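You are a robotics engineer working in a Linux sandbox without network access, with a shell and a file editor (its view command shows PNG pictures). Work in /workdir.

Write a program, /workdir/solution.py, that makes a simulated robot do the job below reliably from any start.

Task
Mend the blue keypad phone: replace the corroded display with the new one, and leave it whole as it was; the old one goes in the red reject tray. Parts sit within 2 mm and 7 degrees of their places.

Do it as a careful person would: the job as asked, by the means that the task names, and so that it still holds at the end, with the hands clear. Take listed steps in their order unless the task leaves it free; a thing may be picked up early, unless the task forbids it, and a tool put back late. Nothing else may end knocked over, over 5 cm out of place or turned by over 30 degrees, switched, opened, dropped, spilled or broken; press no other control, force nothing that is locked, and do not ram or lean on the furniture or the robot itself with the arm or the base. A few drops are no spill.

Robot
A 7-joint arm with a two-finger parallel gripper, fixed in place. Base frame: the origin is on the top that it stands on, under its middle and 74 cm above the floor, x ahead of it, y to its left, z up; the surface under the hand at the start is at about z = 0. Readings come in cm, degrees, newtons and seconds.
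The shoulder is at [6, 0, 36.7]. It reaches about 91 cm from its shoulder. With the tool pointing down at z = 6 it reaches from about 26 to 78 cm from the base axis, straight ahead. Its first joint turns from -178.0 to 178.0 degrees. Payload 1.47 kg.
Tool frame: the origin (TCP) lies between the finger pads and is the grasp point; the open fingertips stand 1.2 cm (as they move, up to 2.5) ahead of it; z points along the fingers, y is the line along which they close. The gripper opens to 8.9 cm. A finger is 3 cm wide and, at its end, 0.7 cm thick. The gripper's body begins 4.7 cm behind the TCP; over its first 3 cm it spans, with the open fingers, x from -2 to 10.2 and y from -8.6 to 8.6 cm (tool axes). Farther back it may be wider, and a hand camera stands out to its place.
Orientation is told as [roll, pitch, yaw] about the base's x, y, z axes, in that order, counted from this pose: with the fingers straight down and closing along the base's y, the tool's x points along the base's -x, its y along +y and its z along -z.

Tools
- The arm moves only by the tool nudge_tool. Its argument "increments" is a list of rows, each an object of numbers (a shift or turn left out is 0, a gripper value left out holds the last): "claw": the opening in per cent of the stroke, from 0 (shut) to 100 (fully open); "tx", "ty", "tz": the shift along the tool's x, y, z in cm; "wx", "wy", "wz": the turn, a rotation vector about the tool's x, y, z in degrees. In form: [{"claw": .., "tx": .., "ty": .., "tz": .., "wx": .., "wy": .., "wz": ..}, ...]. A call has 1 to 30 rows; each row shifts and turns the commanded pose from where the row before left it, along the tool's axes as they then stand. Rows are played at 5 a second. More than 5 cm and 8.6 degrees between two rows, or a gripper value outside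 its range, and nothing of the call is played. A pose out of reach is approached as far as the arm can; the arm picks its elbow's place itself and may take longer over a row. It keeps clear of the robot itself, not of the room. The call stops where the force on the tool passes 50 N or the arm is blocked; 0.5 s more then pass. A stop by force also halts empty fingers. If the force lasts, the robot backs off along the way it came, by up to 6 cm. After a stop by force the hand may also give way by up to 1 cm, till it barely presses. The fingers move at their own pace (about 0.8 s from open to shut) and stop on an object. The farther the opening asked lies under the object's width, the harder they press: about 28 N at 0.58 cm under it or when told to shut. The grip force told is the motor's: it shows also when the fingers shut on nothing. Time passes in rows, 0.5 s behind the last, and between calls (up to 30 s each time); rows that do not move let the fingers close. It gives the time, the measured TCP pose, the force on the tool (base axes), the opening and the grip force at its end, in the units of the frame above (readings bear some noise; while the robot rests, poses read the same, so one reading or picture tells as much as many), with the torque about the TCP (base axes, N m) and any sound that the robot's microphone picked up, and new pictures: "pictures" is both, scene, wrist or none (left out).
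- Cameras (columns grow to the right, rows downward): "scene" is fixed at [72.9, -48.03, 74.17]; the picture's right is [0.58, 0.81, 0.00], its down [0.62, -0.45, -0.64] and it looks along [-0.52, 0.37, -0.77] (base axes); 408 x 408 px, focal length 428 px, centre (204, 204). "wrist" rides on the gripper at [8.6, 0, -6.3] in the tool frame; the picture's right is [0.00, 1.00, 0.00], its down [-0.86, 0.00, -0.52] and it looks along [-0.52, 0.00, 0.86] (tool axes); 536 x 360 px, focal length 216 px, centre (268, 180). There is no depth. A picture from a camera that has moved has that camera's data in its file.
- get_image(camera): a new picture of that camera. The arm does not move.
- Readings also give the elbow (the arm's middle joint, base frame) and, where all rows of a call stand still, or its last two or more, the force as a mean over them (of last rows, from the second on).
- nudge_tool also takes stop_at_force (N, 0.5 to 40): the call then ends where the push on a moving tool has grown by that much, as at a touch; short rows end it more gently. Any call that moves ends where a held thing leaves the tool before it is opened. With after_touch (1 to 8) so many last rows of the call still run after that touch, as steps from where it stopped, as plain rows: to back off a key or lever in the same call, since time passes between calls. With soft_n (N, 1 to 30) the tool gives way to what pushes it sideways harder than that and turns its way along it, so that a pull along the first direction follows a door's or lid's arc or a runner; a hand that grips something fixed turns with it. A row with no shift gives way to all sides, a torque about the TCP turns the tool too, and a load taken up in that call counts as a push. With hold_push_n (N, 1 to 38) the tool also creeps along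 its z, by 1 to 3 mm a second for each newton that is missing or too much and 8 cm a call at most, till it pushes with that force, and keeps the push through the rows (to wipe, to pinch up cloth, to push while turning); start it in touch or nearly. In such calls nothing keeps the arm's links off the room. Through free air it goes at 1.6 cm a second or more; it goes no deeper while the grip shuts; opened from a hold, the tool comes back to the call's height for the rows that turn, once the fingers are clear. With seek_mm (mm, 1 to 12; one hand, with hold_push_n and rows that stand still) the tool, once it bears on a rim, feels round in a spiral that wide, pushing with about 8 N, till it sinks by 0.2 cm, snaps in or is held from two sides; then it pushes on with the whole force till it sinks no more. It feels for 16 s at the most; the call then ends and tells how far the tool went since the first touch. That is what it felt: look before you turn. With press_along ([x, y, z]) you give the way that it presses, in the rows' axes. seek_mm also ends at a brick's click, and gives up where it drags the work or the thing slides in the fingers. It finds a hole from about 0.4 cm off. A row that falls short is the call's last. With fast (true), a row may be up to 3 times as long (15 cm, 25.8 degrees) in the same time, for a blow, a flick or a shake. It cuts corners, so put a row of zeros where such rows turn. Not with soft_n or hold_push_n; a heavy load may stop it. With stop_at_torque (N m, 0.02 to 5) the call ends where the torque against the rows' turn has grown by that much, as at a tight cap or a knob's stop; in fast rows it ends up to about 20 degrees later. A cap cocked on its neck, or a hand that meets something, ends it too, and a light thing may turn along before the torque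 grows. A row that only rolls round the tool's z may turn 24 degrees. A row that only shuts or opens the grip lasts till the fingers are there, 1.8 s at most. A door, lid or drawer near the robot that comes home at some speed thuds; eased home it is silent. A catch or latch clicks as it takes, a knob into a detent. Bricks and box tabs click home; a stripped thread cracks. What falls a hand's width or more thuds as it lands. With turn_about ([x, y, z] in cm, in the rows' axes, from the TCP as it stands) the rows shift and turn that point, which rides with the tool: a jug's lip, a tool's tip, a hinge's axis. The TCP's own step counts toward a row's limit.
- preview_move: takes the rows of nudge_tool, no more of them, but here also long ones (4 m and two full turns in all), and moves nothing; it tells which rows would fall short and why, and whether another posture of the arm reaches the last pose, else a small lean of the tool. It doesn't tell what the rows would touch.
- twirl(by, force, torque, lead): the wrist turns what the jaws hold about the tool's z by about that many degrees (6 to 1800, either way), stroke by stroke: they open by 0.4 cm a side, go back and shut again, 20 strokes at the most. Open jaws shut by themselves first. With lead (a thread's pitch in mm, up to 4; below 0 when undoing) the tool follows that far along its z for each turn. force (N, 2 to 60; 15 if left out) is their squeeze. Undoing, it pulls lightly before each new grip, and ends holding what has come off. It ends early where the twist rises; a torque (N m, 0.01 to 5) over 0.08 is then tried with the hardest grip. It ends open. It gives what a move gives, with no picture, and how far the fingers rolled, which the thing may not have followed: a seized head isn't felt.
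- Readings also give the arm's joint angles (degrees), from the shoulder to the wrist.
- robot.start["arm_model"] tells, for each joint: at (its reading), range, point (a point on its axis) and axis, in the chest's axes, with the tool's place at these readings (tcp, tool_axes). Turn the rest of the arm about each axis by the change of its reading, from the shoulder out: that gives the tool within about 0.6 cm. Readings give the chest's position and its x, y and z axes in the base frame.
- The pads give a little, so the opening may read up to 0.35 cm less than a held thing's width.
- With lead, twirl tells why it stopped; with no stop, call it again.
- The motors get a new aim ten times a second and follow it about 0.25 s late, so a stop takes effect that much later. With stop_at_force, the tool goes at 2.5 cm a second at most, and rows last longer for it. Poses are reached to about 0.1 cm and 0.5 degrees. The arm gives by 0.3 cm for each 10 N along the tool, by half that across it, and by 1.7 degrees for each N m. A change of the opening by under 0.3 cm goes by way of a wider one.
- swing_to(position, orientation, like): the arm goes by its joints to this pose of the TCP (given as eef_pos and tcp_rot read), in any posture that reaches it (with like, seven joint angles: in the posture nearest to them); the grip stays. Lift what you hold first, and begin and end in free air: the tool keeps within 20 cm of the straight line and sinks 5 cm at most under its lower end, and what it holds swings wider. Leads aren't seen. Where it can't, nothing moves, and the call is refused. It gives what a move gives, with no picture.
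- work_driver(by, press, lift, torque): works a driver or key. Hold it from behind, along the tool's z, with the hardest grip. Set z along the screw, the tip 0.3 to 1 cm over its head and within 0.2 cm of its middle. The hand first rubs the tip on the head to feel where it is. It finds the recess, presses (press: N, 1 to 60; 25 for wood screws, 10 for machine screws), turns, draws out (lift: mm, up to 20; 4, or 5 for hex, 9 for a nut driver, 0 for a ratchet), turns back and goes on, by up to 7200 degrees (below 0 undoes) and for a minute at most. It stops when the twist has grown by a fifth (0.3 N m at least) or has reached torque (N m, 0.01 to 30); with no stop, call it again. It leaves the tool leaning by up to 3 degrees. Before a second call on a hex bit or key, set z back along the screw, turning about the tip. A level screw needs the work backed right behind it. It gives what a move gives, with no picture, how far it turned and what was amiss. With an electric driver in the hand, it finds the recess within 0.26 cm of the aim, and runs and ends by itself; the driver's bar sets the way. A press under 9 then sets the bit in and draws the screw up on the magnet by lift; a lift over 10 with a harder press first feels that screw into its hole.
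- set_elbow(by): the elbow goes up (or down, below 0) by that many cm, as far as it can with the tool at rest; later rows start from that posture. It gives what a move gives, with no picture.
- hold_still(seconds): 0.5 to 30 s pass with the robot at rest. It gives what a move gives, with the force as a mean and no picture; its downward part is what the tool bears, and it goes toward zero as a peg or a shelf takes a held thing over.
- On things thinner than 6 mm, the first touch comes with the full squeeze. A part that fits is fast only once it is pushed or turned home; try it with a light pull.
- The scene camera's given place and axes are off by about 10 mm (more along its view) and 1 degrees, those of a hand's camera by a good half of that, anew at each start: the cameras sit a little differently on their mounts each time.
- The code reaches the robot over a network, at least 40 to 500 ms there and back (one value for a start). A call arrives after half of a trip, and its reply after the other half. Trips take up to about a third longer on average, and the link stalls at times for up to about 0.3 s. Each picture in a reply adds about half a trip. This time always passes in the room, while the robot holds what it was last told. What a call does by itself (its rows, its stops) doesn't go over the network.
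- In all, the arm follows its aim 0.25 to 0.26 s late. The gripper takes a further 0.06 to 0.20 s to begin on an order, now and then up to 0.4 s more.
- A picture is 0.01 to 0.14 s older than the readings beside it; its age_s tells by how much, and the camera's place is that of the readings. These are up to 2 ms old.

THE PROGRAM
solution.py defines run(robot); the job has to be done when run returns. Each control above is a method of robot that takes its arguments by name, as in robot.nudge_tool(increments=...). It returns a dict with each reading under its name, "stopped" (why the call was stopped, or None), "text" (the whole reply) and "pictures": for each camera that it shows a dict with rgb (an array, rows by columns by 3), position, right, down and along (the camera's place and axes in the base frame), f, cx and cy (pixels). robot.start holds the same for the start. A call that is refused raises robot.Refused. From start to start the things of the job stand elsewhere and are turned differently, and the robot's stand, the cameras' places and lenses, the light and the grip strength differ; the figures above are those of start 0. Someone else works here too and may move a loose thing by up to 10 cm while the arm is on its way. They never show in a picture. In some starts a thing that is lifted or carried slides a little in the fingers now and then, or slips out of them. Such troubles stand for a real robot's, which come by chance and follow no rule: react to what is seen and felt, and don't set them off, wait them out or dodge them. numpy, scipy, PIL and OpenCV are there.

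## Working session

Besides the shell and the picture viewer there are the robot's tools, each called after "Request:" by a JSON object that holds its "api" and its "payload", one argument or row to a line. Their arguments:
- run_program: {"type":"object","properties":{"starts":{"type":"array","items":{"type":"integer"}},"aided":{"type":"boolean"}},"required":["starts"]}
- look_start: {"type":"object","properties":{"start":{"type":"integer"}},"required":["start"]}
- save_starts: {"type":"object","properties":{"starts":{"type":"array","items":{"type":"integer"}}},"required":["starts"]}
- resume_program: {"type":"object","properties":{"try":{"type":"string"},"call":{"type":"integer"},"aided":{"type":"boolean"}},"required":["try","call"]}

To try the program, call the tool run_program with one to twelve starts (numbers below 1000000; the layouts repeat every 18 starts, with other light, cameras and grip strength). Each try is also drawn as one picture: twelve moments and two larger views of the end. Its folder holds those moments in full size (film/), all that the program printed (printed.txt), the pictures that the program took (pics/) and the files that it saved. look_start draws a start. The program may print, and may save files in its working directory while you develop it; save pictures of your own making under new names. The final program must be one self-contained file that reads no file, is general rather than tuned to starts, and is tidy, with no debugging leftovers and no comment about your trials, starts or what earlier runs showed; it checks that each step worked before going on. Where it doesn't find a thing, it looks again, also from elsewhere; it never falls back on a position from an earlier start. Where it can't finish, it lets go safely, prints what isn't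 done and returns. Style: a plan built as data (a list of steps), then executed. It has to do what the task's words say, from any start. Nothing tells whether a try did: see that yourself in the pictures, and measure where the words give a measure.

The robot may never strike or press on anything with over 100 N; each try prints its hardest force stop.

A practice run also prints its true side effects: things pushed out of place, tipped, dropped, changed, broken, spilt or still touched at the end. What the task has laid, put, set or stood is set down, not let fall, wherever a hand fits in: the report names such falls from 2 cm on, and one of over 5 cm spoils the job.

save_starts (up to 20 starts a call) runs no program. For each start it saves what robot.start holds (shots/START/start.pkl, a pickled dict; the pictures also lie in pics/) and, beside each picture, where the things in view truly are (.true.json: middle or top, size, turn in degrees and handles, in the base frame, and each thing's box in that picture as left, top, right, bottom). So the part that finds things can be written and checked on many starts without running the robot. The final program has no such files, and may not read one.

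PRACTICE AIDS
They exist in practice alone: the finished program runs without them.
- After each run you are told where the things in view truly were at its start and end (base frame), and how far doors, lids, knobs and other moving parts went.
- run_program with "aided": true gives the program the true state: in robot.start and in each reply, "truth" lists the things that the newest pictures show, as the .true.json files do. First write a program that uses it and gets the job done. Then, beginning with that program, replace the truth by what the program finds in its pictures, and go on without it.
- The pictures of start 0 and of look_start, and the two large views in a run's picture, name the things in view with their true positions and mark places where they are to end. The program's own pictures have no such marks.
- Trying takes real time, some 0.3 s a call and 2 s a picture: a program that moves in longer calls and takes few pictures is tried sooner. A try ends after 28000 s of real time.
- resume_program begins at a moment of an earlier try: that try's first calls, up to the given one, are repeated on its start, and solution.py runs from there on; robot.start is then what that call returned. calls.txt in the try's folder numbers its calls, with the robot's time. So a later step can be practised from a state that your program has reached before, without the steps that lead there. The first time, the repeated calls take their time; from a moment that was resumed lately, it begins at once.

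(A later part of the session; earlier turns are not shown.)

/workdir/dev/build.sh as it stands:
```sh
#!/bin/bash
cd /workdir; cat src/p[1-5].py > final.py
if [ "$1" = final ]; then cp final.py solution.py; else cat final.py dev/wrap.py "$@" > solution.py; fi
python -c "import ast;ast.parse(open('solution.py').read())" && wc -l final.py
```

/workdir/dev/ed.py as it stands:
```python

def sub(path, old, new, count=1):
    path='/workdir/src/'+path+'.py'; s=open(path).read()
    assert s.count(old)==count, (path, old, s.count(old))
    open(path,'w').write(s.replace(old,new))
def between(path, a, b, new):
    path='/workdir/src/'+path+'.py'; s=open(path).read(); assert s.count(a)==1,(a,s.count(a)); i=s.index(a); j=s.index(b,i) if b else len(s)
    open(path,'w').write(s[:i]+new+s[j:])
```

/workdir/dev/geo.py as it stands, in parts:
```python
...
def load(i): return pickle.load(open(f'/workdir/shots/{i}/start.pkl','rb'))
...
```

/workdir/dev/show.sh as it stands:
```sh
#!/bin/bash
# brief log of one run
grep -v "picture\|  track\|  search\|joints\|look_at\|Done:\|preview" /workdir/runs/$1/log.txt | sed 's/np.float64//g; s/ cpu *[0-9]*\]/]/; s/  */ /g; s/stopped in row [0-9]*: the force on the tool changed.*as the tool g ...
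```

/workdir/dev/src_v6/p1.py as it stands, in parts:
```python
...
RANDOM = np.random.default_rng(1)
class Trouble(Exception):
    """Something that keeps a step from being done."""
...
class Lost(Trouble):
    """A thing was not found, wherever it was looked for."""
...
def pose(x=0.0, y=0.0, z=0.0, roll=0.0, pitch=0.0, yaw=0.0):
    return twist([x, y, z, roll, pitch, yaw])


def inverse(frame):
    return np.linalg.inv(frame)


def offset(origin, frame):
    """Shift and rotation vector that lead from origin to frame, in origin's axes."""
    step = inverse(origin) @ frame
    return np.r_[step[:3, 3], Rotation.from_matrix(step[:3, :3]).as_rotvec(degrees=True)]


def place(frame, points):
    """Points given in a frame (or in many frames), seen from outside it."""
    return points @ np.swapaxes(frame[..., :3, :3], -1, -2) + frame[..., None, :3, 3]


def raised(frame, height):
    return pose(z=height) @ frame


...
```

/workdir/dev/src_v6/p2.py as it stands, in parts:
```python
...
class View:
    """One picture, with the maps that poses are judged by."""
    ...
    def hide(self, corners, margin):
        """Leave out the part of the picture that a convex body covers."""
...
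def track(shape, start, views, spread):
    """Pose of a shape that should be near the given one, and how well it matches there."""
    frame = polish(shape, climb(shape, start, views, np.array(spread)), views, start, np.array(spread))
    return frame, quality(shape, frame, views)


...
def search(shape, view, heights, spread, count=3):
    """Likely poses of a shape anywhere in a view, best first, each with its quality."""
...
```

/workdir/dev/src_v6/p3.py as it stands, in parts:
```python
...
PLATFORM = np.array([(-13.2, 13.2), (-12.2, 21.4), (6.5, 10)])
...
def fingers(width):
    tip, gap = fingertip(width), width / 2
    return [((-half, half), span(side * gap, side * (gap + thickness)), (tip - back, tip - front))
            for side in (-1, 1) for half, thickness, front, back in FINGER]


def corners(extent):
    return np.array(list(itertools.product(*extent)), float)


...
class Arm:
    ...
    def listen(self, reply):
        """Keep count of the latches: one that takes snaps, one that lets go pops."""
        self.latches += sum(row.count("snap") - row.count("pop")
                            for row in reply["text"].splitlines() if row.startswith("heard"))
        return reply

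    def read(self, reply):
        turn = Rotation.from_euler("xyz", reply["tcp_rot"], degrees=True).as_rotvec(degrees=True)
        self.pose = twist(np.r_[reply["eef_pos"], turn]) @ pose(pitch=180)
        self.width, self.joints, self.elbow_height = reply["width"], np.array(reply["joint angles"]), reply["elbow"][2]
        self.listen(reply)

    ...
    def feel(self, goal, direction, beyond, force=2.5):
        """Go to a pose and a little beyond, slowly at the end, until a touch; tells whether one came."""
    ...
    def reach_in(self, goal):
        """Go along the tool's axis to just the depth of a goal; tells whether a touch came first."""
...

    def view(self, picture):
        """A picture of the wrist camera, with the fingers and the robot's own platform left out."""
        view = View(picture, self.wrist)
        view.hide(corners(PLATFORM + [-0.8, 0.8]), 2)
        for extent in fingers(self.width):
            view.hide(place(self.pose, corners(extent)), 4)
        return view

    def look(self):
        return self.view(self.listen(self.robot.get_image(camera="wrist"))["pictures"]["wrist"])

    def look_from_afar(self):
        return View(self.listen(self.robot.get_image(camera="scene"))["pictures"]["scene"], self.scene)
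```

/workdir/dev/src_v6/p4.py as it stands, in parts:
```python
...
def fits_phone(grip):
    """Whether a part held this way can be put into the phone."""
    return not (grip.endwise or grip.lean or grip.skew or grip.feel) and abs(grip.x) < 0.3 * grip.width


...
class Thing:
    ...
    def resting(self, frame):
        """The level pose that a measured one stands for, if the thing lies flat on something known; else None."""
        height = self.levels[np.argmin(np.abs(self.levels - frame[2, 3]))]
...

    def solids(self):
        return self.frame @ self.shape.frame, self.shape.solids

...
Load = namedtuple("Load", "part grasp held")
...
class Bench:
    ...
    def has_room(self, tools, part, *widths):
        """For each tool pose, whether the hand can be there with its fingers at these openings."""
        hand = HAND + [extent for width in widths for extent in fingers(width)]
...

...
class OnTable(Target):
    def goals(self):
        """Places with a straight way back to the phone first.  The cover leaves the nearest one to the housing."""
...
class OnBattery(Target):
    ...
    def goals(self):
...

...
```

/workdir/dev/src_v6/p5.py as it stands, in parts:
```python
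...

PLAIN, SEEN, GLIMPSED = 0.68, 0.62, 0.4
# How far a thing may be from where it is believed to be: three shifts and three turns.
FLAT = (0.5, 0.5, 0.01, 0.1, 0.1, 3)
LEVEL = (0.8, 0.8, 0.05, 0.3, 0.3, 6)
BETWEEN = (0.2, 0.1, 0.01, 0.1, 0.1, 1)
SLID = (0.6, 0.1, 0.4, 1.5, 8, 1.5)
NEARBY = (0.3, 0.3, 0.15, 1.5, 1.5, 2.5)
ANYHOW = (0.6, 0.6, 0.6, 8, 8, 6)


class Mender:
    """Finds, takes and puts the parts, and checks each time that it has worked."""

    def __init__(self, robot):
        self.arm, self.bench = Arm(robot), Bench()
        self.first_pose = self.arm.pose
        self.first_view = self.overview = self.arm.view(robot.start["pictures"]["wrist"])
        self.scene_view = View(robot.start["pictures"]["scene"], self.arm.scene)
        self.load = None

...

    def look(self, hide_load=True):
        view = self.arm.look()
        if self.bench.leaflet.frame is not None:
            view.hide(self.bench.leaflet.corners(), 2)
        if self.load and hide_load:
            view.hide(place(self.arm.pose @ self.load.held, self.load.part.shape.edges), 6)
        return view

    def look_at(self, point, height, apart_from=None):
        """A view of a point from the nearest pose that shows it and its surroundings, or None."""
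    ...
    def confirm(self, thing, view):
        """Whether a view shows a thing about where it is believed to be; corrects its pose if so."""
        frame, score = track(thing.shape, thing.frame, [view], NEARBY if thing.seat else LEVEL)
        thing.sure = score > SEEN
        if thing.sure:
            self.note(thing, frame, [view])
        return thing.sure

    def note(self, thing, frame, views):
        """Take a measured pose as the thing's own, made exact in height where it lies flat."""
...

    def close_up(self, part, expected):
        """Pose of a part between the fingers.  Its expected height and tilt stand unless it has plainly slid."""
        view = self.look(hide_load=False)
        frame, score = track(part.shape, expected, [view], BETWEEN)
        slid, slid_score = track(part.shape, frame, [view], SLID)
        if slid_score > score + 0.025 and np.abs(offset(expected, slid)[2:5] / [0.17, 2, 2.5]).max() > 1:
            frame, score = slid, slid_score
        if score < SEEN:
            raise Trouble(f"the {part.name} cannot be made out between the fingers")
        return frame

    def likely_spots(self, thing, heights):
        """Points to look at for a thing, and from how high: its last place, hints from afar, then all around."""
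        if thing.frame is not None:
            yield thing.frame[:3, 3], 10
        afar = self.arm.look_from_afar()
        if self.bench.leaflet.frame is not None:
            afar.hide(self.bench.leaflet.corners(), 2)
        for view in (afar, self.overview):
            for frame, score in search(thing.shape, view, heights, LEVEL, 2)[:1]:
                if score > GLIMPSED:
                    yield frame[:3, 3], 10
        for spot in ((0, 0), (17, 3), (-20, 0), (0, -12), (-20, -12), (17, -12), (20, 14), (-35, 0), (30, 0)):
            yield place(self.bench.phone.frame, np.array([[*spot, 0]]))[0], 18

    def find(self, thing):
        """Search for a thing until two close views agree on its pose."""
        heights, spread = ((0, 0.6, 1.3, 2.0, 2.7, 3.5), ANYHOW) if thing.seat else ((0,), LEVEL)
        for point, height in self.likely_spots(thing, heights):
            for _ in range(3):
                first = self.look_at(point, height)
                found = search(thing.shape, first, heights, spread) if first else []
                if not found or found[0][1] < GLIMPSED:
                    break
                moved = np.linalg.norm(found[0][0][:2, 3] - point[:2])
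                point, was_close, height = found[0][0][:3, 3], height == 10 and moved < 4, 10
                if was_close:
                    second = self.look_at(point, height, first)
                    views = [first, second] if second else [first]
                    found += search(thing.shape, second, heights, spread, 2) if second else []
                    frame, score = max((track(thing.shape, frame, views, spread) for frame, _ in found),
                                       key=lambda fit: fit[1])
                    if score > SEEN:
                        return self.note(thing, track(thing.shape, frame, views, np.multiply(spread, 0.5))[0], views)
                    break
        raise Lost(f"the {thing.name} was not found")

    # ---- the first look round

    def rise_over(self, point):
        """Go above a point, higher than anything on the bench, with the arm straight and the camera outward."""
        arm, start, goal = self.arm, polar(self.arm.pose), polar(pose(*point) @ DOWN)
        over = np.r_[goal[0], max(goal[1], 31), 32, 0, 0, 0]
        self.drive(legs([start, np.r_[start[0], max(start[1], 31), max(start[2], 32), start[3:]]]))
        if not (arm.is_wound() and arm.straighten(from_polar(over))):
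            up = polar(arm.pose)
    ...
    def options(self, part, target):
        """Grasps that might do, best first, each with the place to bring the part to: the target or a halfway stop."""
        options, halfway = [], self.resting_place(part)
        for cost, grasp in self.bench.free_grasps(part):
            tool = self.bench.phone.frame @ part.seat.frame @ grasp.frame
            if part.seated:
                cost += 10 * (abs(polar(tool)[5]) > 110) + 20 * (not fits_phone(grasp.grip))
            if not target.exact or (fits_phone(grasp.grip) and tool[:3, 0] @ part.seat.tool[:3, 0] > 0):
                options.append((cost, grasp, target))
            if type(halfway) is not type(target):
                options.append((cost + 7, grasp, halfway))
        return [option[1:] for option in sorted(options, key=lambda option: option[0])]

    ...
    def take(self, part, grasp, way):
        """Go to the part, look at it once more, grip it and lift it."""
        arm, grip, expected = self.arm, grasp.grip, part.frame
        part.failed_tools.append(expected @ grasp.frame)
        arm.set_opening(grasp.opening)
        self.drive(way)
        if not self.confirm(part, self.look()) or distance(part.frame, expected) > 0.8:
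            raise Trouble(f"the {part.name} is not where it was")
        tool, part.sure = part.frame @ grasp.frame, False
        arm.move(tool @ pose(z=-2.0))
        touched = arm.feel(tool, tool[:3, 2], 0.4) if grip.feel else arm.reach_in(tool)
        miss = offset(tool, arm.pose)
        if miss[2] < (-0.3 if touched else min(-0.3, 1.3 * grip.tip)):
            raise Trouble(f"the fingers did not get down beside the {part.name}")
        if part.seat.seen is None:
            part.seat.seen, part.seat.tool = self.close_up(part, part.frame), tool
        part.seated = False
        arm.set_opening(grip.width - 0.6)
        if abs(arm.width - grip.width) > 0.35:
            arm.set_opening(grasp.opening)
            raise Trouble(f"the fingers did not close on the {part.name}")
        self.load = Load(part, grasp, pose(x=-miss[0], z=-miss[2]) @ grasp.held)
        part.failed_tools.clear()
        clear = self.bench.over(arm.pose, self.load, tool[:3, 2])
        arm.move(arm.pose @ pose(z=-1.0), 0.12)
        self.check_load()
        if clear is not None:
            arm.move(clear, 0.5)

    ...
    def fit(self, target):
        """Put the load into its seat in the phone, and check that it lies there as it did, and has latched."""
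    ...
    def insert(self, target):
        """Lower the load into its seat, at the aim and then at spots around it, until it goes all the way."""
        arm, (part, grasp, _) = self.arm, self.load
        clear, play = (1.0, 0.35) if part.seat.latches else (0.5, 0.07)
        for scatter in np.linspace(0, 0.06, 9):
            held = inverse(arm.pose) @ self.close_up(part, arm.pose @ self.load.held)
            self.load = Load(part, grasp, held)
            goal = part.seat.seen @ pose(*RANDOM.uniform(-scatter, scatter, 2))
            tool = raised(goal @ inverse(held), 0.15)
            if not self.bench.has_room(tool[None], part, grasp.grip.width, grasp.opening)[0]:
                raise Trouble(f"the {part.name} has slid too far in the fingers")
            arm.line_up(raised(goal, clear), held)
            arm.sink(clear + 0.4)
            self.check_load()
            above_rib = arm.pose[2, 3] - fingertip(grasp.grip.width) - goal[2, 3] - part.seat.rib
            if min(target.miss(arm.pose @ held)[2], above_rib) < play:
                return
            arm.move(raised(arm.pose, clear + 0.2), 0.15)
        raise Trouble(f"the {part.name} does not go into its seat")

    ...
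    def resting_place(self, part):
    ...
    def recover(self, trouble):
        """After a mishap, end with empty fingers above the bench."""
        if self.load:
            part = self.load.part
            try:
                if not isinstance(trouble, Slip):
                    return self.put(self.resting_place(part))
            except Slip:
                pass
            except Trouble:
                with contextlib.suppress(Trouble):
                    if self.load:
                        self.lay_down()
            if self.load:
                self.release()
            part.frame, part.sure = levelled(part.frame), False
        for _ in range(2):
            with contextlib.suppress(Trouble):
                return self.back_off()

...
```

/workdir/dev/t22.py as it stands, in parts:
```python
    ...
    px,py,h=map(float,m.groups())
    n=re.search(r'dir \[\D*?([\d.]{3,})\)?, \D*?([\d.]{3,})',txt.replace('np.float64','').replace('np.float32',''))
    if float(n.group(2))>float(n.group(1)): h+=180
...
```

```bash
cd /workdir/dev && cat > /tmp/e.py <<'EOF'
from ed import *
sub('p3', '''    def view(self, picture):
        """A picture of the wrist camera, with the fingers and the robot's own platform left out."""
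        view = View(picture, self.wrist)
        view.hide(corners(PLATFORM + [-0.8, 0.8]), 2)
        for extent in fingers(self.width):
            view.hide(place(self.pose, corners(extent)), 4)
        return view

    def look(self):
        return self.view(self.listen(self.robot.get_image(camera="wrist"))["pictures"]["wrist"])

    def look_from_afar(self):
        return View(self.listen(self.robot.get_image(camera="scene"))["pictures"]["scene"], self.scene)
''', '''    def picture(self, name):
        reply = self.listen(self.robot.get_image(camera=name))
        return View(reply["pictures"][name], getattr(self, name))

    def mask(self, view):
        """Leave the fingers and the robot's own platform out of a view of the wrist camera."""
        view.hide(corners(PLATFORM + [-0.8, 0.8]), 2)
        for extent in fingers(self.width):
            view.hide(place(self.pose, corners(extent)), 4)
        return view

    def look(self):
        return self.mask(self.picture("wrist"))
''')
sub('p5', '''self.arm.view(robot.start["pictures"]["wrist"])''', '''self.arm.mask(View(robot.start["pictures"]["wrist"], self.arm.wrist))''')
sub('p5', '''self.arm.look_from_afar()''', '''self.arm.picture("scene")''')
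sub('p5', '''    def look(self, hide_load=True):
''', '''    def look(self):
''')
sub('p5', '''        if self.load and hide_load:
''', '''        if self.load:
''')
sub('p5', 'PLAIN, SEEN, GLIMPSED = 0.68, 0.62, 0.4', 'PLAIN, SEEN, MADE_OUT, GLIMPSED = 0.68, 0.62, 0.5, 0.4')
between('p5', '''    def close_up(self''', '''    def likely_spots''', '''    def close_up(self, part, expected):
        """Pose of a part between the fingers.  Its expected height and tilt stand unless it has plainly slid."""
        view = self.arm.picture("wrist")
        frame, score = track(part.shape, expected, [view], BETWEEN)
        if not part.seated:
            slid, slid_score = track(part.shape, frame, [view], SLID)
            if slid_score > score + 0.025 and np.abs(offset(expected, slid)[2:5] / [0.17, 2, 2.5]).max() > 1:
                frame, score = slid, slid_score
        if score < MADE_OUT:
            raise Trouble(f"the {part.name} cannot be made out between the fingers")
        return frame

''')
sub('p5', '''        frame, score = track(thing.shape, thing.frame, [view], NEARBY if thing.seat else LEVEL)
''', '''        spread = FLAT if thing.seated else NEARBY if thing.seat else LEVEL
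        frame, score = track(thing.shape, thing.frame, [view], spread)
''')
between('p5', '''    def find(self, thing):''', '''    # ---- the first look round''', '''    def candidates(self, thing, view, heights, spread, count):
        """Poses of a thing that a view suggests, best first.  A tray of the same colour is not taken for it."""
        tray = self.bench.tray
        if view is None:
            return []
        if thing is not tray and thing.shape.clue == tray.shape.clue:
            view.hide(tray.corners(), 2)
        found = search(thing.shape, view, heights, spread, count)
        found += [] if thing.frame is None else [track(thing.shape, thing.frame, [view], spread)]
        return sorted(found, key=lambda fit: -fit[1])

    def likely_spots(self, thing, heights):
        """Points to look at for a thing, and from how high: its last place, hints from afar, then all around."""
        if thing.frame is not None:
            yield thing.frame[:3, 3], 10
        afar = self.arm.picture("scene")
        if self.bench.leaflet.frame is not None:
            afar.hide(self.bench.leaflet.corners(), 2)
        for view in (afar, self.overview):
            for frame, score in search(thing.shape, view, heights, LEVEL, 2)[:1]:
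                if score > GLIMPSED:
                    yield frame[:3, 3], 10
        for spot in ((0, 0), (17, 3), (-20, 0), (0, -12), (-20, -12), (17, -12), (20, 14), (-35, 0), (30, 0)):
            yield place(self.bench.phone.frame, np.array([[*spot, 0]]))[0], 18

    def find(self, thing):
        """Search for a thing until two close views agree on its pose."""
        heights, spread = ((0, 0.6, 1.3, 2.0, 2.7, 3.5), ANYHOW) if thing.seat else ((0,), LEVEL)
        for point, height in self.likely_spots(thing, heights):
            for _ in range(3):
                first = self.look_at(point, height)
                found = self.candidates(thing, first, heights, spread, 3)
                if not found or found[0][1] < GLIMPSED:
                    break
                moved = np.linalg.norm(found[0][0][:2, 3] - point[:2])
                point, was_close, height = found[0][0][:3, 3], height == 10 and moved < 4, 10
                if was_close:
                    second = self.look_at(point, height, first)
                    views = [first, second] if second else [first]
                    found += self.candidates(thing, second, heights, spread, 2)
                    frame, score = max((track(thing.shape, frame, views, spread) for frame, _ in found),
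                                       key=lambda fit: fit[1])
                    if score > SEEN:
                        return self.note(thing, track(thing.shape, frame, views, np.multiply(spread, 0.5))[0], views)
                    break
        raise Lost(f"the {thing.name} was not found")

''')
s=open('/workdir/src/p5.py').read()
i=s.index('    def likely_spots'); j=s.index('    def candidates')
open('/workdir/src/p5.py','w').write(s[:i]+s[j:])
EOF
PYTHONPATH=. python /tmp/e.py && sed -n 55,175p ../src/p5.py
```

```text
    def check_load(self):
        if self.load and self.arm.width < self.load.grasp.grip.width - 0.4:
            raise Slip("the part is no longer between the fingers")

    # ---- looking

    def look(self):
        view = self.arm.look()
        if self.bench.leaflet.frame is not None:
            view.hide(self.bench.leaflet.corners(), 2)
        if self.load:
            view.hide(place(self.arm.pose @ self.load.held, self.load.part.shape.edges), 6)
        return view

    def look_at(self, point, height, apart_from=None):
        """A view of a point from the nearest pose that shows it and its surroundings, or None."""
        height, marks = 7 if self.load else height, np.arange(-12, 12.1, 2)
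        spots = np.array(list(itertools.product(point[0] + marks, point[1] + marks, [height],
                                                [0], [0], range(0, 360, 30))))
        tools = twist(spots) @ DOWN
        eyes = tools @ inverse(self.first_pose) @ self.first_view.frame
        around = point + np.array([(x, y, 0) for x in (-4, 0, 4) for y in (-4, 0, 4)])
        pixels = self.first_view.project(around, eye=eyes)
        hidden = 1 - self.first_view.shows(pixels.reshape(-1, 2)).reshape(len(tools), -1).mean(axis=1)
        cost = (np.linalg.norm(eyes[:, :3, 3] - point, axis=1) + 20 * hidden + np.abs(polar(tools)[:, 5]) / 30
                + np.linalg.norm(pixels[:, 4] - self.first_view.centre, axis=1) / 40
                + 2 * np.maximum(0, 24 - polar(tools)[:, 1]))
        usable = self.bench.passable(tools, STROKE, self.load) & (hidden < 0.5)
        if apart_from is not None:
            usable &= np.linalg.norm(eyes[:, :3, 3] - apart_from.frame[:3, 3], axis=1) > 8
        rays = twist(np.c_[np.linspace(point, eyes[usable, :3, 3], 12)[3:].reshape(-1, 3),
                           np.zeros((9 * usable.sum(), 3))])
        usable[usable] = ~collides(rays, [((-1, 1),) * 3], self.bench.obstacles()).reshape(9, -1)[1:].any(axis=0)
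        self.unwind()
        for tool in tools[usable][np.argsort(cost[usable])][:40:5]:
            if self.travel(tool):
                if not self.load:
                    self.arm.set_opening(STROKE)
                view = self.look()
                self.bench.chart(view)
                return view
        return None

    def confirm(self, thing, view):
        """Whether a view shows a thing about where it is believed to be; corrects its pose if so."""
        spread = FLAT if thing.seated else NEARBY if thing.seat else LEVEL
        frame, score = track(thing.shape, thing.frame, [view], spread)
        thing.sure = score > SEEN
        if thing.sure:
            self.note(thing, frame, [view])
        return thing.sure

    def note(self, thing, frame, views):
        """Take a measured pose as the thing's own, made exact in height where it lies flat."""
        bench, flat = self.bench, thing.resting(frame)
        if flat is not None:
            frame = levelled(polish(thing.shape, flat, views, flat, np.array(FLAT)), flat[2, 3])
        if thing.frame is not None and distance(thing.frame, frame) > 0.8:
            thing.failed_tools.clear()
        thing.frame, thing.sure = frame, True
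        if thing is bench.new_display and frame[2, 3] == STAND_TOP:
            bench.stand.frame = levelled(frame)

    def close_up(self, part, expected):
        """Pose of a part between the fingers.  Its expected height and tilt stand unless it has plainly slid."""
        view = self.arm.picture("wrist")
        frame, score = track(part.shape, expected, [view], BETWEEN)
        if not part.seated:
            slid, slid_score = track(part.shape, frame, [view], SLID)
            if slid_score > score + 0.025 and np.abs(offset(expected, slid)[2:5] / [0.17, 2, 2.5]).max() > 1:
                frame, score = slid, slid_score
        if score < MADE_OUT:
            raise Trouble(f"the {part.name} cannot be made out between the fingers")
        return frame

    def candidates(self, thing, view, heights, spread, count):
        """Poses of a thing that a view suggests, best first.  A tray of the same colour is not taken for it."""
        tray = self.bench.tray
        if view is None:
            return []
        if thing is not tray and thing.shape.clue == tray.shape.clue:
            view.hide(tray.corners(), 2)
        found = search(thing.shape, view, heights, spread, count)
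        found += [] if thing.frame is None else [track(thing.shape, thing.frame, [view], spread)]
        return sorted(found, key=lambda fit: -fit[1])

    def likely_spots(self, thing, heights):
        """Points to look at for a thing, and from how high: its last place, hints from afar, then all around."""
        if thing.frame is not None:
            yield thing.frame[:3, 3], 10
        afar = self.arm.picture("scene")
        if self.bench.leaflet.frame is not None:
            afar.hide(self.bench.leaflet.corners(), 2)
        for view in (afar, self.overview):
            for frame, score in search(thing.shape, view, heights, LEVEL, 2)[:1]:
                if score > GLIMPSED:
                    yield frame[:3, 3], 10
        for spot in ((0, 0), (17, 3), (-20, 0), (0, -12), (-20, -12), (17, -12), (20, 14), (-35, 0), (30, 0)):
            yield place(self.bench.phone.frame, np.array([[*spot, 0]]))[0], 18

    def find(self, thing):
        """Search for a thing until two close views agree on its pose."""
        heights, spread = ((0, 0.6, 1.3, 2.0, 2.7, 3.5), ANYHOW) if thing.seat else ((0,), LEVEL)
        for point, height in self.likely_spots(thing, heights):
            for _ in range(3):
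                first = self.look_at(point, height)
                found = self.candidates(thing, first, heights, spread, 3)
                if not found or found[0][1] < GLIMPSED:
                    break
                moved = np.linalg.norm(found[0][0][:2, 3] - point[:2])
                point, was_close, height = found[0][0][:3, 3], height == 10 and moved < 4, 10
                if was_close:
                    second = self.look_at(point, height, first)
                    views = [first, second] if second else [first]
                    found += self.candidates(thing, second, heights, spread, 2)
                    frame, score = max((track(thing.shape, frame, views, spread) for frame, _ in found),
                                       key=lambda fit: fit[1])
                    if score > SEEN:
                        return self.note(thing, track(thing.shape, frame, views, np.multiply(spread, 0.5))[0], views)
                    break
        raise Lost(f"the {thing.name} was not found")
```

```bash
cd /workdir/dev && cat > /tmp/e.py <<'EOF'
from ed import *
sub('p4', '''    def solids(self):
''', '''    def lies_flat(self):
        return self.resting(self.frame) is not None

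    def solids(self):
''')
sub('p5', '''        options, halfway = [], self.resting_place(part)
''', '''        options, halfway, flat = [], self.resting_place(part), part.lies_flat()
''')
sub('p5', '''            if not target.exact or (fits_phone(grasp.grip) and tool[:3, 0] @ part.seat.tool[:3, 0] > 0):
''', '''            if not target.exact or (flat and fits_phone(grasp.grip) and tool[:3, 0] @ part.seat.tool[:3, 0] > 0):
''')
sub('p5', '''        touched = arm.feel(tool, tool[:3, 2], 0.4) if grip.feel else arm.reach_in(tool)
''', '''        touched = arm.reach_in(tool) if part.lies_flat() and not grip.feel else arm.feel(tool, tool[:3, 2], 0.4)
''')
sub('p5', '''        for scatter in np.linspace(0, 0.06, 9):
            held = inverse(arm.pose) @ self.close_up(part, arm.pose @ self.load.held)
            self.load = Load(part, grasp, held)
            goal = part.seat.seen @ pose(*RANDOM.uniform(-scatter, scatter, 2))
            tool = raised(goal @ inverse(held), 0.15)
            if not self.bench.has_room(tool[None], part, grasp.grip.width, grasp.opening)[0]:
''', '''        for aside in AROUND:
            held = inverse(arm.pose) @ self.close_up(part, arm.pose @ self.load.held)
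            self.load, goal = Load(part, grasp, held), part.seat.seen @ pose(*aside)
            tools = raised(target.goals() @ inverse(held) @ pose(y=held[1, 3]), 0.15)
            if not self.bench.has_room(tools, part, grasp.grip.width, grasp.opening)[0]:
''')
sub('p5', '''ANYHOW = (0.6, 0.6, 0.6, 8, 8, 6)
''', '''ANYHOW = (0.6, 0.6, 0.6, 8, 8, 6)
# Spots about the aim at which a part is offered to its seat, one after the other.
AROUND = [(0, 0), (0, 0), (0.07, 0), (-0.07, 0), (0, 0.06), (0, -0.06), (0, 0),
          (0.13, 0), (-0.13, 0), (0.06, 0.06), (-0.06, -0.06), (0.06, -0.06), (-0.06, 0.06)]
''')
EOF
PYTHONPATH=. python /tmp/e.py && grep -n "arm.view\|look_from_afar\|hide_load\|\.view(" ../src/*.py *.py | grep -v "^e[0-9]" | head; cd .. ; dev/build.sh; awk 'length>120' src/*.py; dev/show.sh 046_start45 200 | grep -n -B6 -A3 "did not get where" | head -90
```

```text
vt.py:50:def rv(f,hide_load=False):
1596 final.py
41-[ 197 c118] carried to (-18.46 -5.27 0.40 yaw 0.2 tilt 0.0) at (-18.52 -5.06 3.13 yaw 0.1 tilt 0.3)
42-[ 197 c119] noted reject tray (-18.37 -5.24 0.00 yaw 0.4 tilt 0.0) TRUE (-18.40 -5.34 0.00 yaw -0.1 tilt 0)
43-[ 201 c120] feel True F 2.5 miss [-0. -0.15 0.07] (-18.46 -5.41 0.47 yaw 0.2 tilt 0.2)
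44-[ 204 c123] noted corroded display (-18.41 -5.39 0.40 yaw -0.0 tilt 0.0) TRUE (-18.40 -5.48 0.40 yaw -0.1 tilt 0)
45-[ 204 c123] choose new display InPhone ((3.8, -0.45, 0, 0, False, -35, 0, False, 3.3333333333333335), 4.8, 'psi 74', 'OnTable')
46-[ 236 c129] noted new display (16.20 15.48 1.27 yaw 10.0 tilt 0.0) TRUE (16.22 15.44 1.30 yaw 9.9 tilt 0)
47:[ 238 c131] PRINT Trying again: the hand did not get where it was sent.
48-[ 239 c132] ELBOW [ -94. 14. 45. 171. 71. 26. -175.] 64.35 -> [ -94. 14. 45. 171. 71. 26. -175.] [9.07, -10.72, 64.35] [ 0. 0. -0.]
49-[ 244 c134] EVENT stopped in row 7: the arm was blocked (arm near the robot's body) []
50:[ 245 c135] PRINT Trying again: the hand did not get where it was sent.
51-[ 246 c136] ELBOW [-78. 3. 49. 171. 76. 21. -90.] 65.51 -> [-78. 3. 49. 171. 76. 21. -90.] [11.09, -4.04, 65.51] [ 0. 0.01 -0. ]
52:[ 253 c140] PRINT Trying again: the hand did not get where it was sent.
53-[ 254 c141] ELBOW [ -76. -0. 45. 170. 71. 14. -176.] 65.73 -> [ -76. -0. 45. 170. 71. 14. -176.] [10.72, -2.8, 65.73] [0. 0. 0.]
54-[ 260 c145] ELBOW [ -57. -9. 44. 174. 26. 14. -129.] 66.36 -> [ -57. -9. 44. 174. 26. 14. -129.] [8.23, 2.64, 66.36] [-0. 0. 0.]
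55-[ 277 c154] noted new display (16.21 15.52 1.27 yaw 10.5 tilt 0.0) TRUE (16.22 15.44 1.30 yaw 9.9 tilt 0)
```

```bash
cd /workdir && awk '/choose new display/{f=1} f' runs/046_start45/log.txt | sed 's/np.float64//g' | cut -c1-220 | head -70; sed -n 124,156p runs/046_start45/calls.txt | cut -c1-260
```

```text
[  204 c123 cpu  65]   choose new display InPhone ((3.8, -0.45, 0, 0, False, -35, 0, False, 3.3333333333333335), 4.8, 'psi 74', 'OnTable')
[  236 c128 cpu  65]       joints [ -75.    9.   27.  170.   72.   32. -175.]
[  236 c129 cpu  65]       picture wrist 
[  236 c129 cpu  65]     track new display 1 q 1.03 (16.20 15.48 1.14 yaw 10.2 tilt 0.2) from (16.21 15.52 1.27 yaw 10.2 tilt 0.0) TRUE (16.22 15.44 1.30 yaw 9.9 tilt 0)
[  236 c129 cpu  65]     noted new display (16.20 15.48 1.27 yaw 10.0 tilt 0.0) TRUE (16.22 15.44 1.30 yaw 9.9 tilt 0)
[  238 c131 cpu  65] PRINT Trying again: the hand did not get where it was sent.
[  239 c132 cpu  65]       ELBOW [ -94.   14.   45.  171.   71.   26. -175.] 64.35 -> [ -94.   14.   45.  171.   71.   26. -175.] [9.07, -10.72, 64.35]  [ 0.  0. -0.]
[  239 c132 cpu  66]       preview 6 row 3 (row 3: the arm would meet the robot's body; short by 0.6 cm and 6.0 degrees; another posture of the arm
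[  239 c132 cpu  66]       preview 7 row 5 (row 5: the arm would meet the robot's body; short by 0.2 cm and 10.0 degrees; another posture of the ar
[  239 c132 cpu  66]       preview 8 row 7 (row 7: the arm would meet the robot's body; short by 0.0 cm and 12.0 degrees; another posture of the ar
[  239 c132 cpu  66]       preview 11 row 2, 3, 4, 5, 6, 7, 8, 9, 10, 11 (row 2: the arm would meet the robot's body; short by 3.1 cm and 12.0 degre
[  244 c134 cpu  66]       EVENT stopped in row 7: the arm was blocked (arm near the robot's body); the commanded pose is now the measured one []
[  245 c135 cpu  66] PRINT Trying again: the hand did not get where it was sent.
[  246 c136 cpu  66]       ELBOW [-78.   3.  49. 171.  76.  21. -90.] 65.51 -> [-78.   3.  49. 171.  76.  21. -90.] [11.09, -4.04, 65.51]  [ 0.    0.01 -0.  ]
[  253 c140 cpu  67] PRINT Trying again: the hand did not get where it was sent.
[  254 c141 cpu  67]       ELBOW [ -76.   -0.   45.  170.   71.   14. -176.] 65.73 -> [ -76.   -0.   45.  170.   71.   14. -176.] [10.72, -2.8, 65.73]  [0. 0. 0.]
[  256 c142 cpu  67]       joints [ -57.   -9.   44.  174.   26.   14. -128.]
[  258 c144 cpu  67]       picture wrist 
[  258 c144 cpu  67]   look_at (16.20 15.48 1.27 yaw 134.9 tilt 0.0) 10 ('(16.32 21.21 10.03 yaw -134.7 tilt 0.1)', 'psi 112')
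[  258 c144 cpu  68]     search new display 1.06 (16.26 15.52 1.09 yaw 10.6 tilt 2.0) 0.88 (15.80 15.51 1.76 yaw 11.5 tilt 13.9) 0.67 (17.10 14.97 -0.20 yaw 37.0 tilt 20.6) TRUE (16.22 15.44 1.30 yaw 9.9 tilt 0)
[  260 c145 cpu  69]       ELBOW [ -57.   -9.   44.  174.   26.   14. -129.] 66.36 -> [ -57.   -9.   44.  174.   26.   14. -129.] [8.23, 2.64, 66.36]  [-0.  0.  0.]
[  276 c152 cpu  71]       joints [-56.  -9.  44. 174.  26.  15. 142.]
[  277 c154 cpu  71]       picture wrist 
[  277 c154 cpu  71]   look_at (16.26 15.52 1.09 yaw 134.9 tilt 0.0) 10 ('(16.29 21.21 10.05 yaw -45.3 tilt 0.3)', 'psi -159')
[  277 c154 cpu  72]     search new display 1.06 (16.12 15.52 1.09 yaw 10.9 tilt 2.9) 0.74 (16.32 14.96 1.18 yaw 30.1 tilt 14.7) TRUE (16.22 15.44 1.30 yaw 9.9 tilt 0)
[  277 c154 cpu  72]     track new display 2 q 1.04 (16.20 15.52 1.23 yaw 10.5 tilt 2.3) from (16.26 15.52 1.09 yaw 10.6 tilt 2.0) TRUE (16.22 15.44 1.30 yaw 9.9 tilt 0)
[  277 c154 cpu  72]     track new display 2 q 1.04 (16.20 15.52 1.24 yaw 10.4 tilt 2.2) from (15.80 15.51 1.76 yaw 11.5 tilt 13.9) TRUE (16.22 15.44 1.30 yaw 9.9 tilt 0)
[  277 c154 cpu  72]     track new display 2 q 1.04 (16.19 15.52 1.24 yaw 10.8 tilt 1.8) from (17.10 14.97 -0.20 yaw 37.0 tilt 20.6) TRUE (16.22 15.44 1.30 yaw 9.9 tilt 0)
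[  277 c154 cpu  73]     track new display 2 q 1.04 (16.20 15.52 1.23 yaw 10.5 tilt 2.5) from (16.12 15.52 1.09 yaw 10.9 tilt 2.9) TRUE (16.22 15.44 1.30 yaw 9.9 tilt 0)
[  277 c154 cpu  73]     track new display 2 q 1.04 (16.20 15.51 1.23 yaw 10.6 tilt 3.1) from (16.32 14.96 1.18 yaw 30.1 tilt 14.7) TRUE (16.22 15.44 1.30 yaw 9.9 tilt 0)
[  277 c154 cpu  73]     track new display 2 q 1.04 (16.20 15.52 1.23 yaw 10.5 tilt 2.4) from (16.19 15.52 1.24 yaw 10.8 tilt 1.8) TRUE (16.22 15.44 1.30 yaw 9.9 tilt 0)
[  277 c154 cpu  73]     noted new display (16.21 15.52 1.27 yaw 10.5 tilt 0.0) TRUE (16.22 15.44 1.30 yaw 9.9 tilt 0)
[  280 c155 cpu  73]       ELBOW [-56.  -9.  44. 174.  26.  15. 141.] 66.24 -> [-56.  -9.  44. 174.  26.  15. 141.] [8.36, 2.69, 66.24]  [-0.  0.  0.]
[  282 c156 cpu  80]   choose new display InPhone ((3.8, -0.45, 0, 0, False, 35, 0, False, 3.3333333333333335), 4.8, 'psi -105', 'OnTable')
[  293 c159 cpu  80]       joints [-56.   7.   8. 171.  73.  35.   4.]
[  293 c160 cpu  80]       picture wrist 
[  293 c160 cpu  80]     track new display 1 q 0.83 (16.19 15.50 1.30 yaw 9.9 tilt 0.9) from (16.21 15.52 1.27 yaw 10.5 tilt 0.0) TRUE (16.22 15.44 1.30 yaw 9.9 tilt 0)
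[  293 c160 cpu  80]     noted new display (16.08 15.50 1.27 yaw 8.9 tilt 0.0) TRUE (16.22 15.44 1.30 yaw 9.9 tilt 0)
[  296 c162 cpu  80]     feel False F 2.5 miss [0.15 0.1  0.03] None
[  300 c166 cpu  80]     reach_in False [ 0.09 -0.03  0.04  0.02 -0.    0.03]
[  302 c167 cpu  80]     opening 3.1999999999999997 3.81
[  306 c169 cpu  91]       preview 23 row 8, 9, 10, 11, 22, 23 (row 8: the arm would meet the robot's body; short by 0.9 cm and 11.0 degrees; anothe
[  306 c169 cpu  98]       preview 24 row 24 (row 24: joint 7 at its end (1 is at the shoulder); short by 0.9 cm and 10.0 degrees; another posture o
[  346 c178 cpu 103]       joints [-42. -45. 122. 149. -37.  -4. -61.]
[  346 c178 cpu 103]   carried to (-12.00 -15.00 0.00 yaw -35.0 tilt 0.0) at (-11.92 -14.91 3.61 yaw -35.0 tilt 0.1)
[  348 c179 cpu 103]     feel True F 2.5 miss [-0.11 -0.03  0.55] (-12.12 -15.03 0.55 yaw -35.1 tilt 0.1)
[  351 c182 cpu 103]       picture wrist 
[  351 c182 cpu 103]     track new display 1 q 1.00 (-12.10 -15.03 0.01 yaw -34.3 tilt 0.5) from (-12.12 -15.03 0.55 yaw -35.1 tilt 0.1) TRUE (-11.99 -15.18 0.00 yaw -35.1 tilt 0)
[  351 c182 cpu 103]     noted new display (-12.09 -15.03 0.00 yaw -34.2 tilt 0.0) TRUE (-11.99 -15.18 0.00 yaw -35.1 tilt 0)
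[  354 c183 cpu 103]       ELBOW [-39. -45. 123. 149. -36.  -2. -59.] 55.6 -> [-90. -25. 168. 142. -89.  28. -24.] [6.9, 16.93, 60.74]  [-0.05  0.05  0.02]
[  360 c186 cpu 103]       joints [-82.  35. 154. 146. -16.  67.  14.]
[  363 c187 cpu 103]       swing [ 69.   0.   0. 160.   0.  20.  -0.] [ 67. -31.   2. 147.   1.  65.  -1.] 
[  363 c187 cpu 105]   choose new display InPhone ((3.8, 0.15, 0, 0, False, 0, 0, False, 0.0), 4.8, 'psi -55', 'InPhone')
[  370 c190 cpu 105]       joints [ 62.  22.   3. 142.  -5.  16.  58.]
[  370 c191 cpu 105]       picture wrist 
[  370 c191 cpu 106]     track new display 1 q 0.93 (-11.99 -15.15 -0.12 yaw -34.9 tilt 0.4) from (-12.09 -15.03 0.00 yaw -34.2 tilt 0.0) TRUE (-11.99 -15.18 0.00 yaw -35.1 tilt 0)
[  370 c191 cpu 106]     noted new display (-12.05 -15.12 0.00 yaw -35.1 tilt 0.0) TRUE (-11.99 -15.18 0.00 yaw -35.1 tilt 0)
[  374 c193 cpu 106]     feel False F 2.5 miss [0.01 0.03 0.24] None
[  378 c197 cpu 106]     reach_in False [ 0.02  0.01  0.07  0.4   0.1  -0.04]
[  379 c198 cpu 106]     opening 3.1999999999999997 3.81
[  386 c202 cpu 106]       joints [ 34.  13.   5. 164. -18.   4.  11.]
[  386 c202 cpu 106]   carried to (-3.00 0.00 2.00 yaw 0.0 tilt 0.0) at (-2.91 -0.00 3.29 yaw -0.0 tilt 0.1)
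[  386 c203 cpu 106]       picture wrist 
[  386 c203 cpu 107]     track new display 1 q 0.74 (-3.02 -0.00 3.29 yaw -0.2 tilt 0.1) from (-2.91 -0.00 3.29 yaw -0.0 tilt 0.1) TRUE (-2.84 -0.00 3.10 yaw -0.1 tilt 0)
[  386 c203 cpu 107]     track new display 1 q 0.78 (-3.11 -0.00 3.37 yaw -0.3 tilt 1.9) from (-3.02 -0.00 3.29 yaw -0.2 tilt 0.1) TRUE (-2.84 -0.00 3.10 yaw -0.1 tilt 0)
[  386 c203 cpu 107]   close_up [-0.11 -0.   -0.    0.    0.04 -0.17] vs seen [-0.05  0.01  1.29  0.1   0.05 -0.21] in tool [  0.09   0.    -2.51  -0.06   0.   179.83] w 3.81
[  391 c206 cpu 107]     lined [ 0.01 -0.02  0.03  0.1   0.05  0.29]
[  392 c207 cpu 107]     sink True F 2.5 z 4.84
[  392 c207 cpu 107]     miss [0.07 0.33 0.33] [ 0.03 -0.04  0.33  0.1   0.05  0.29]
[  394 c209 cpu 107]       picture wrist 
124 175.8 s nudge_tool
125 175.9 s get_image
126 180.4 s nudge_tool
127 180.5 s preview_move
128 180.6 s preview_move
129 181.6 s nudge_tool
130 182.9 s nudge_tool
131 183.0 s get_image
132 184.7 s nudge_tool
133 187.1 s nudge_tool
134 188.1 s nudge_tool
135 188.1 s get_image
136 191.0 s nudge_tool
137 193.4 s nudge_tool
138 194.2 s nudge_tool
139 195.3 s preview_move
140 197.2 s nudge_tool
141 197.3 s get_image
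142 201.2 s nudge_tool
143 202.5 s nudge_tool
144 204.3 s nudge_tool
145 204.3 s get_image
146 208.4 s preview_move
147 212.0 s preview_move
148 219.2 s preview_move
149 226.8 s preview_move
150 227.8 s nudge_tool
151 229.7 s nudge_tool
152 231.7 s nudge_tool
153 233.8 s nudge_tool
154 235.8 s nudge_tool
155 235.9 s get_image
156 237.5 s nudge_tool
```

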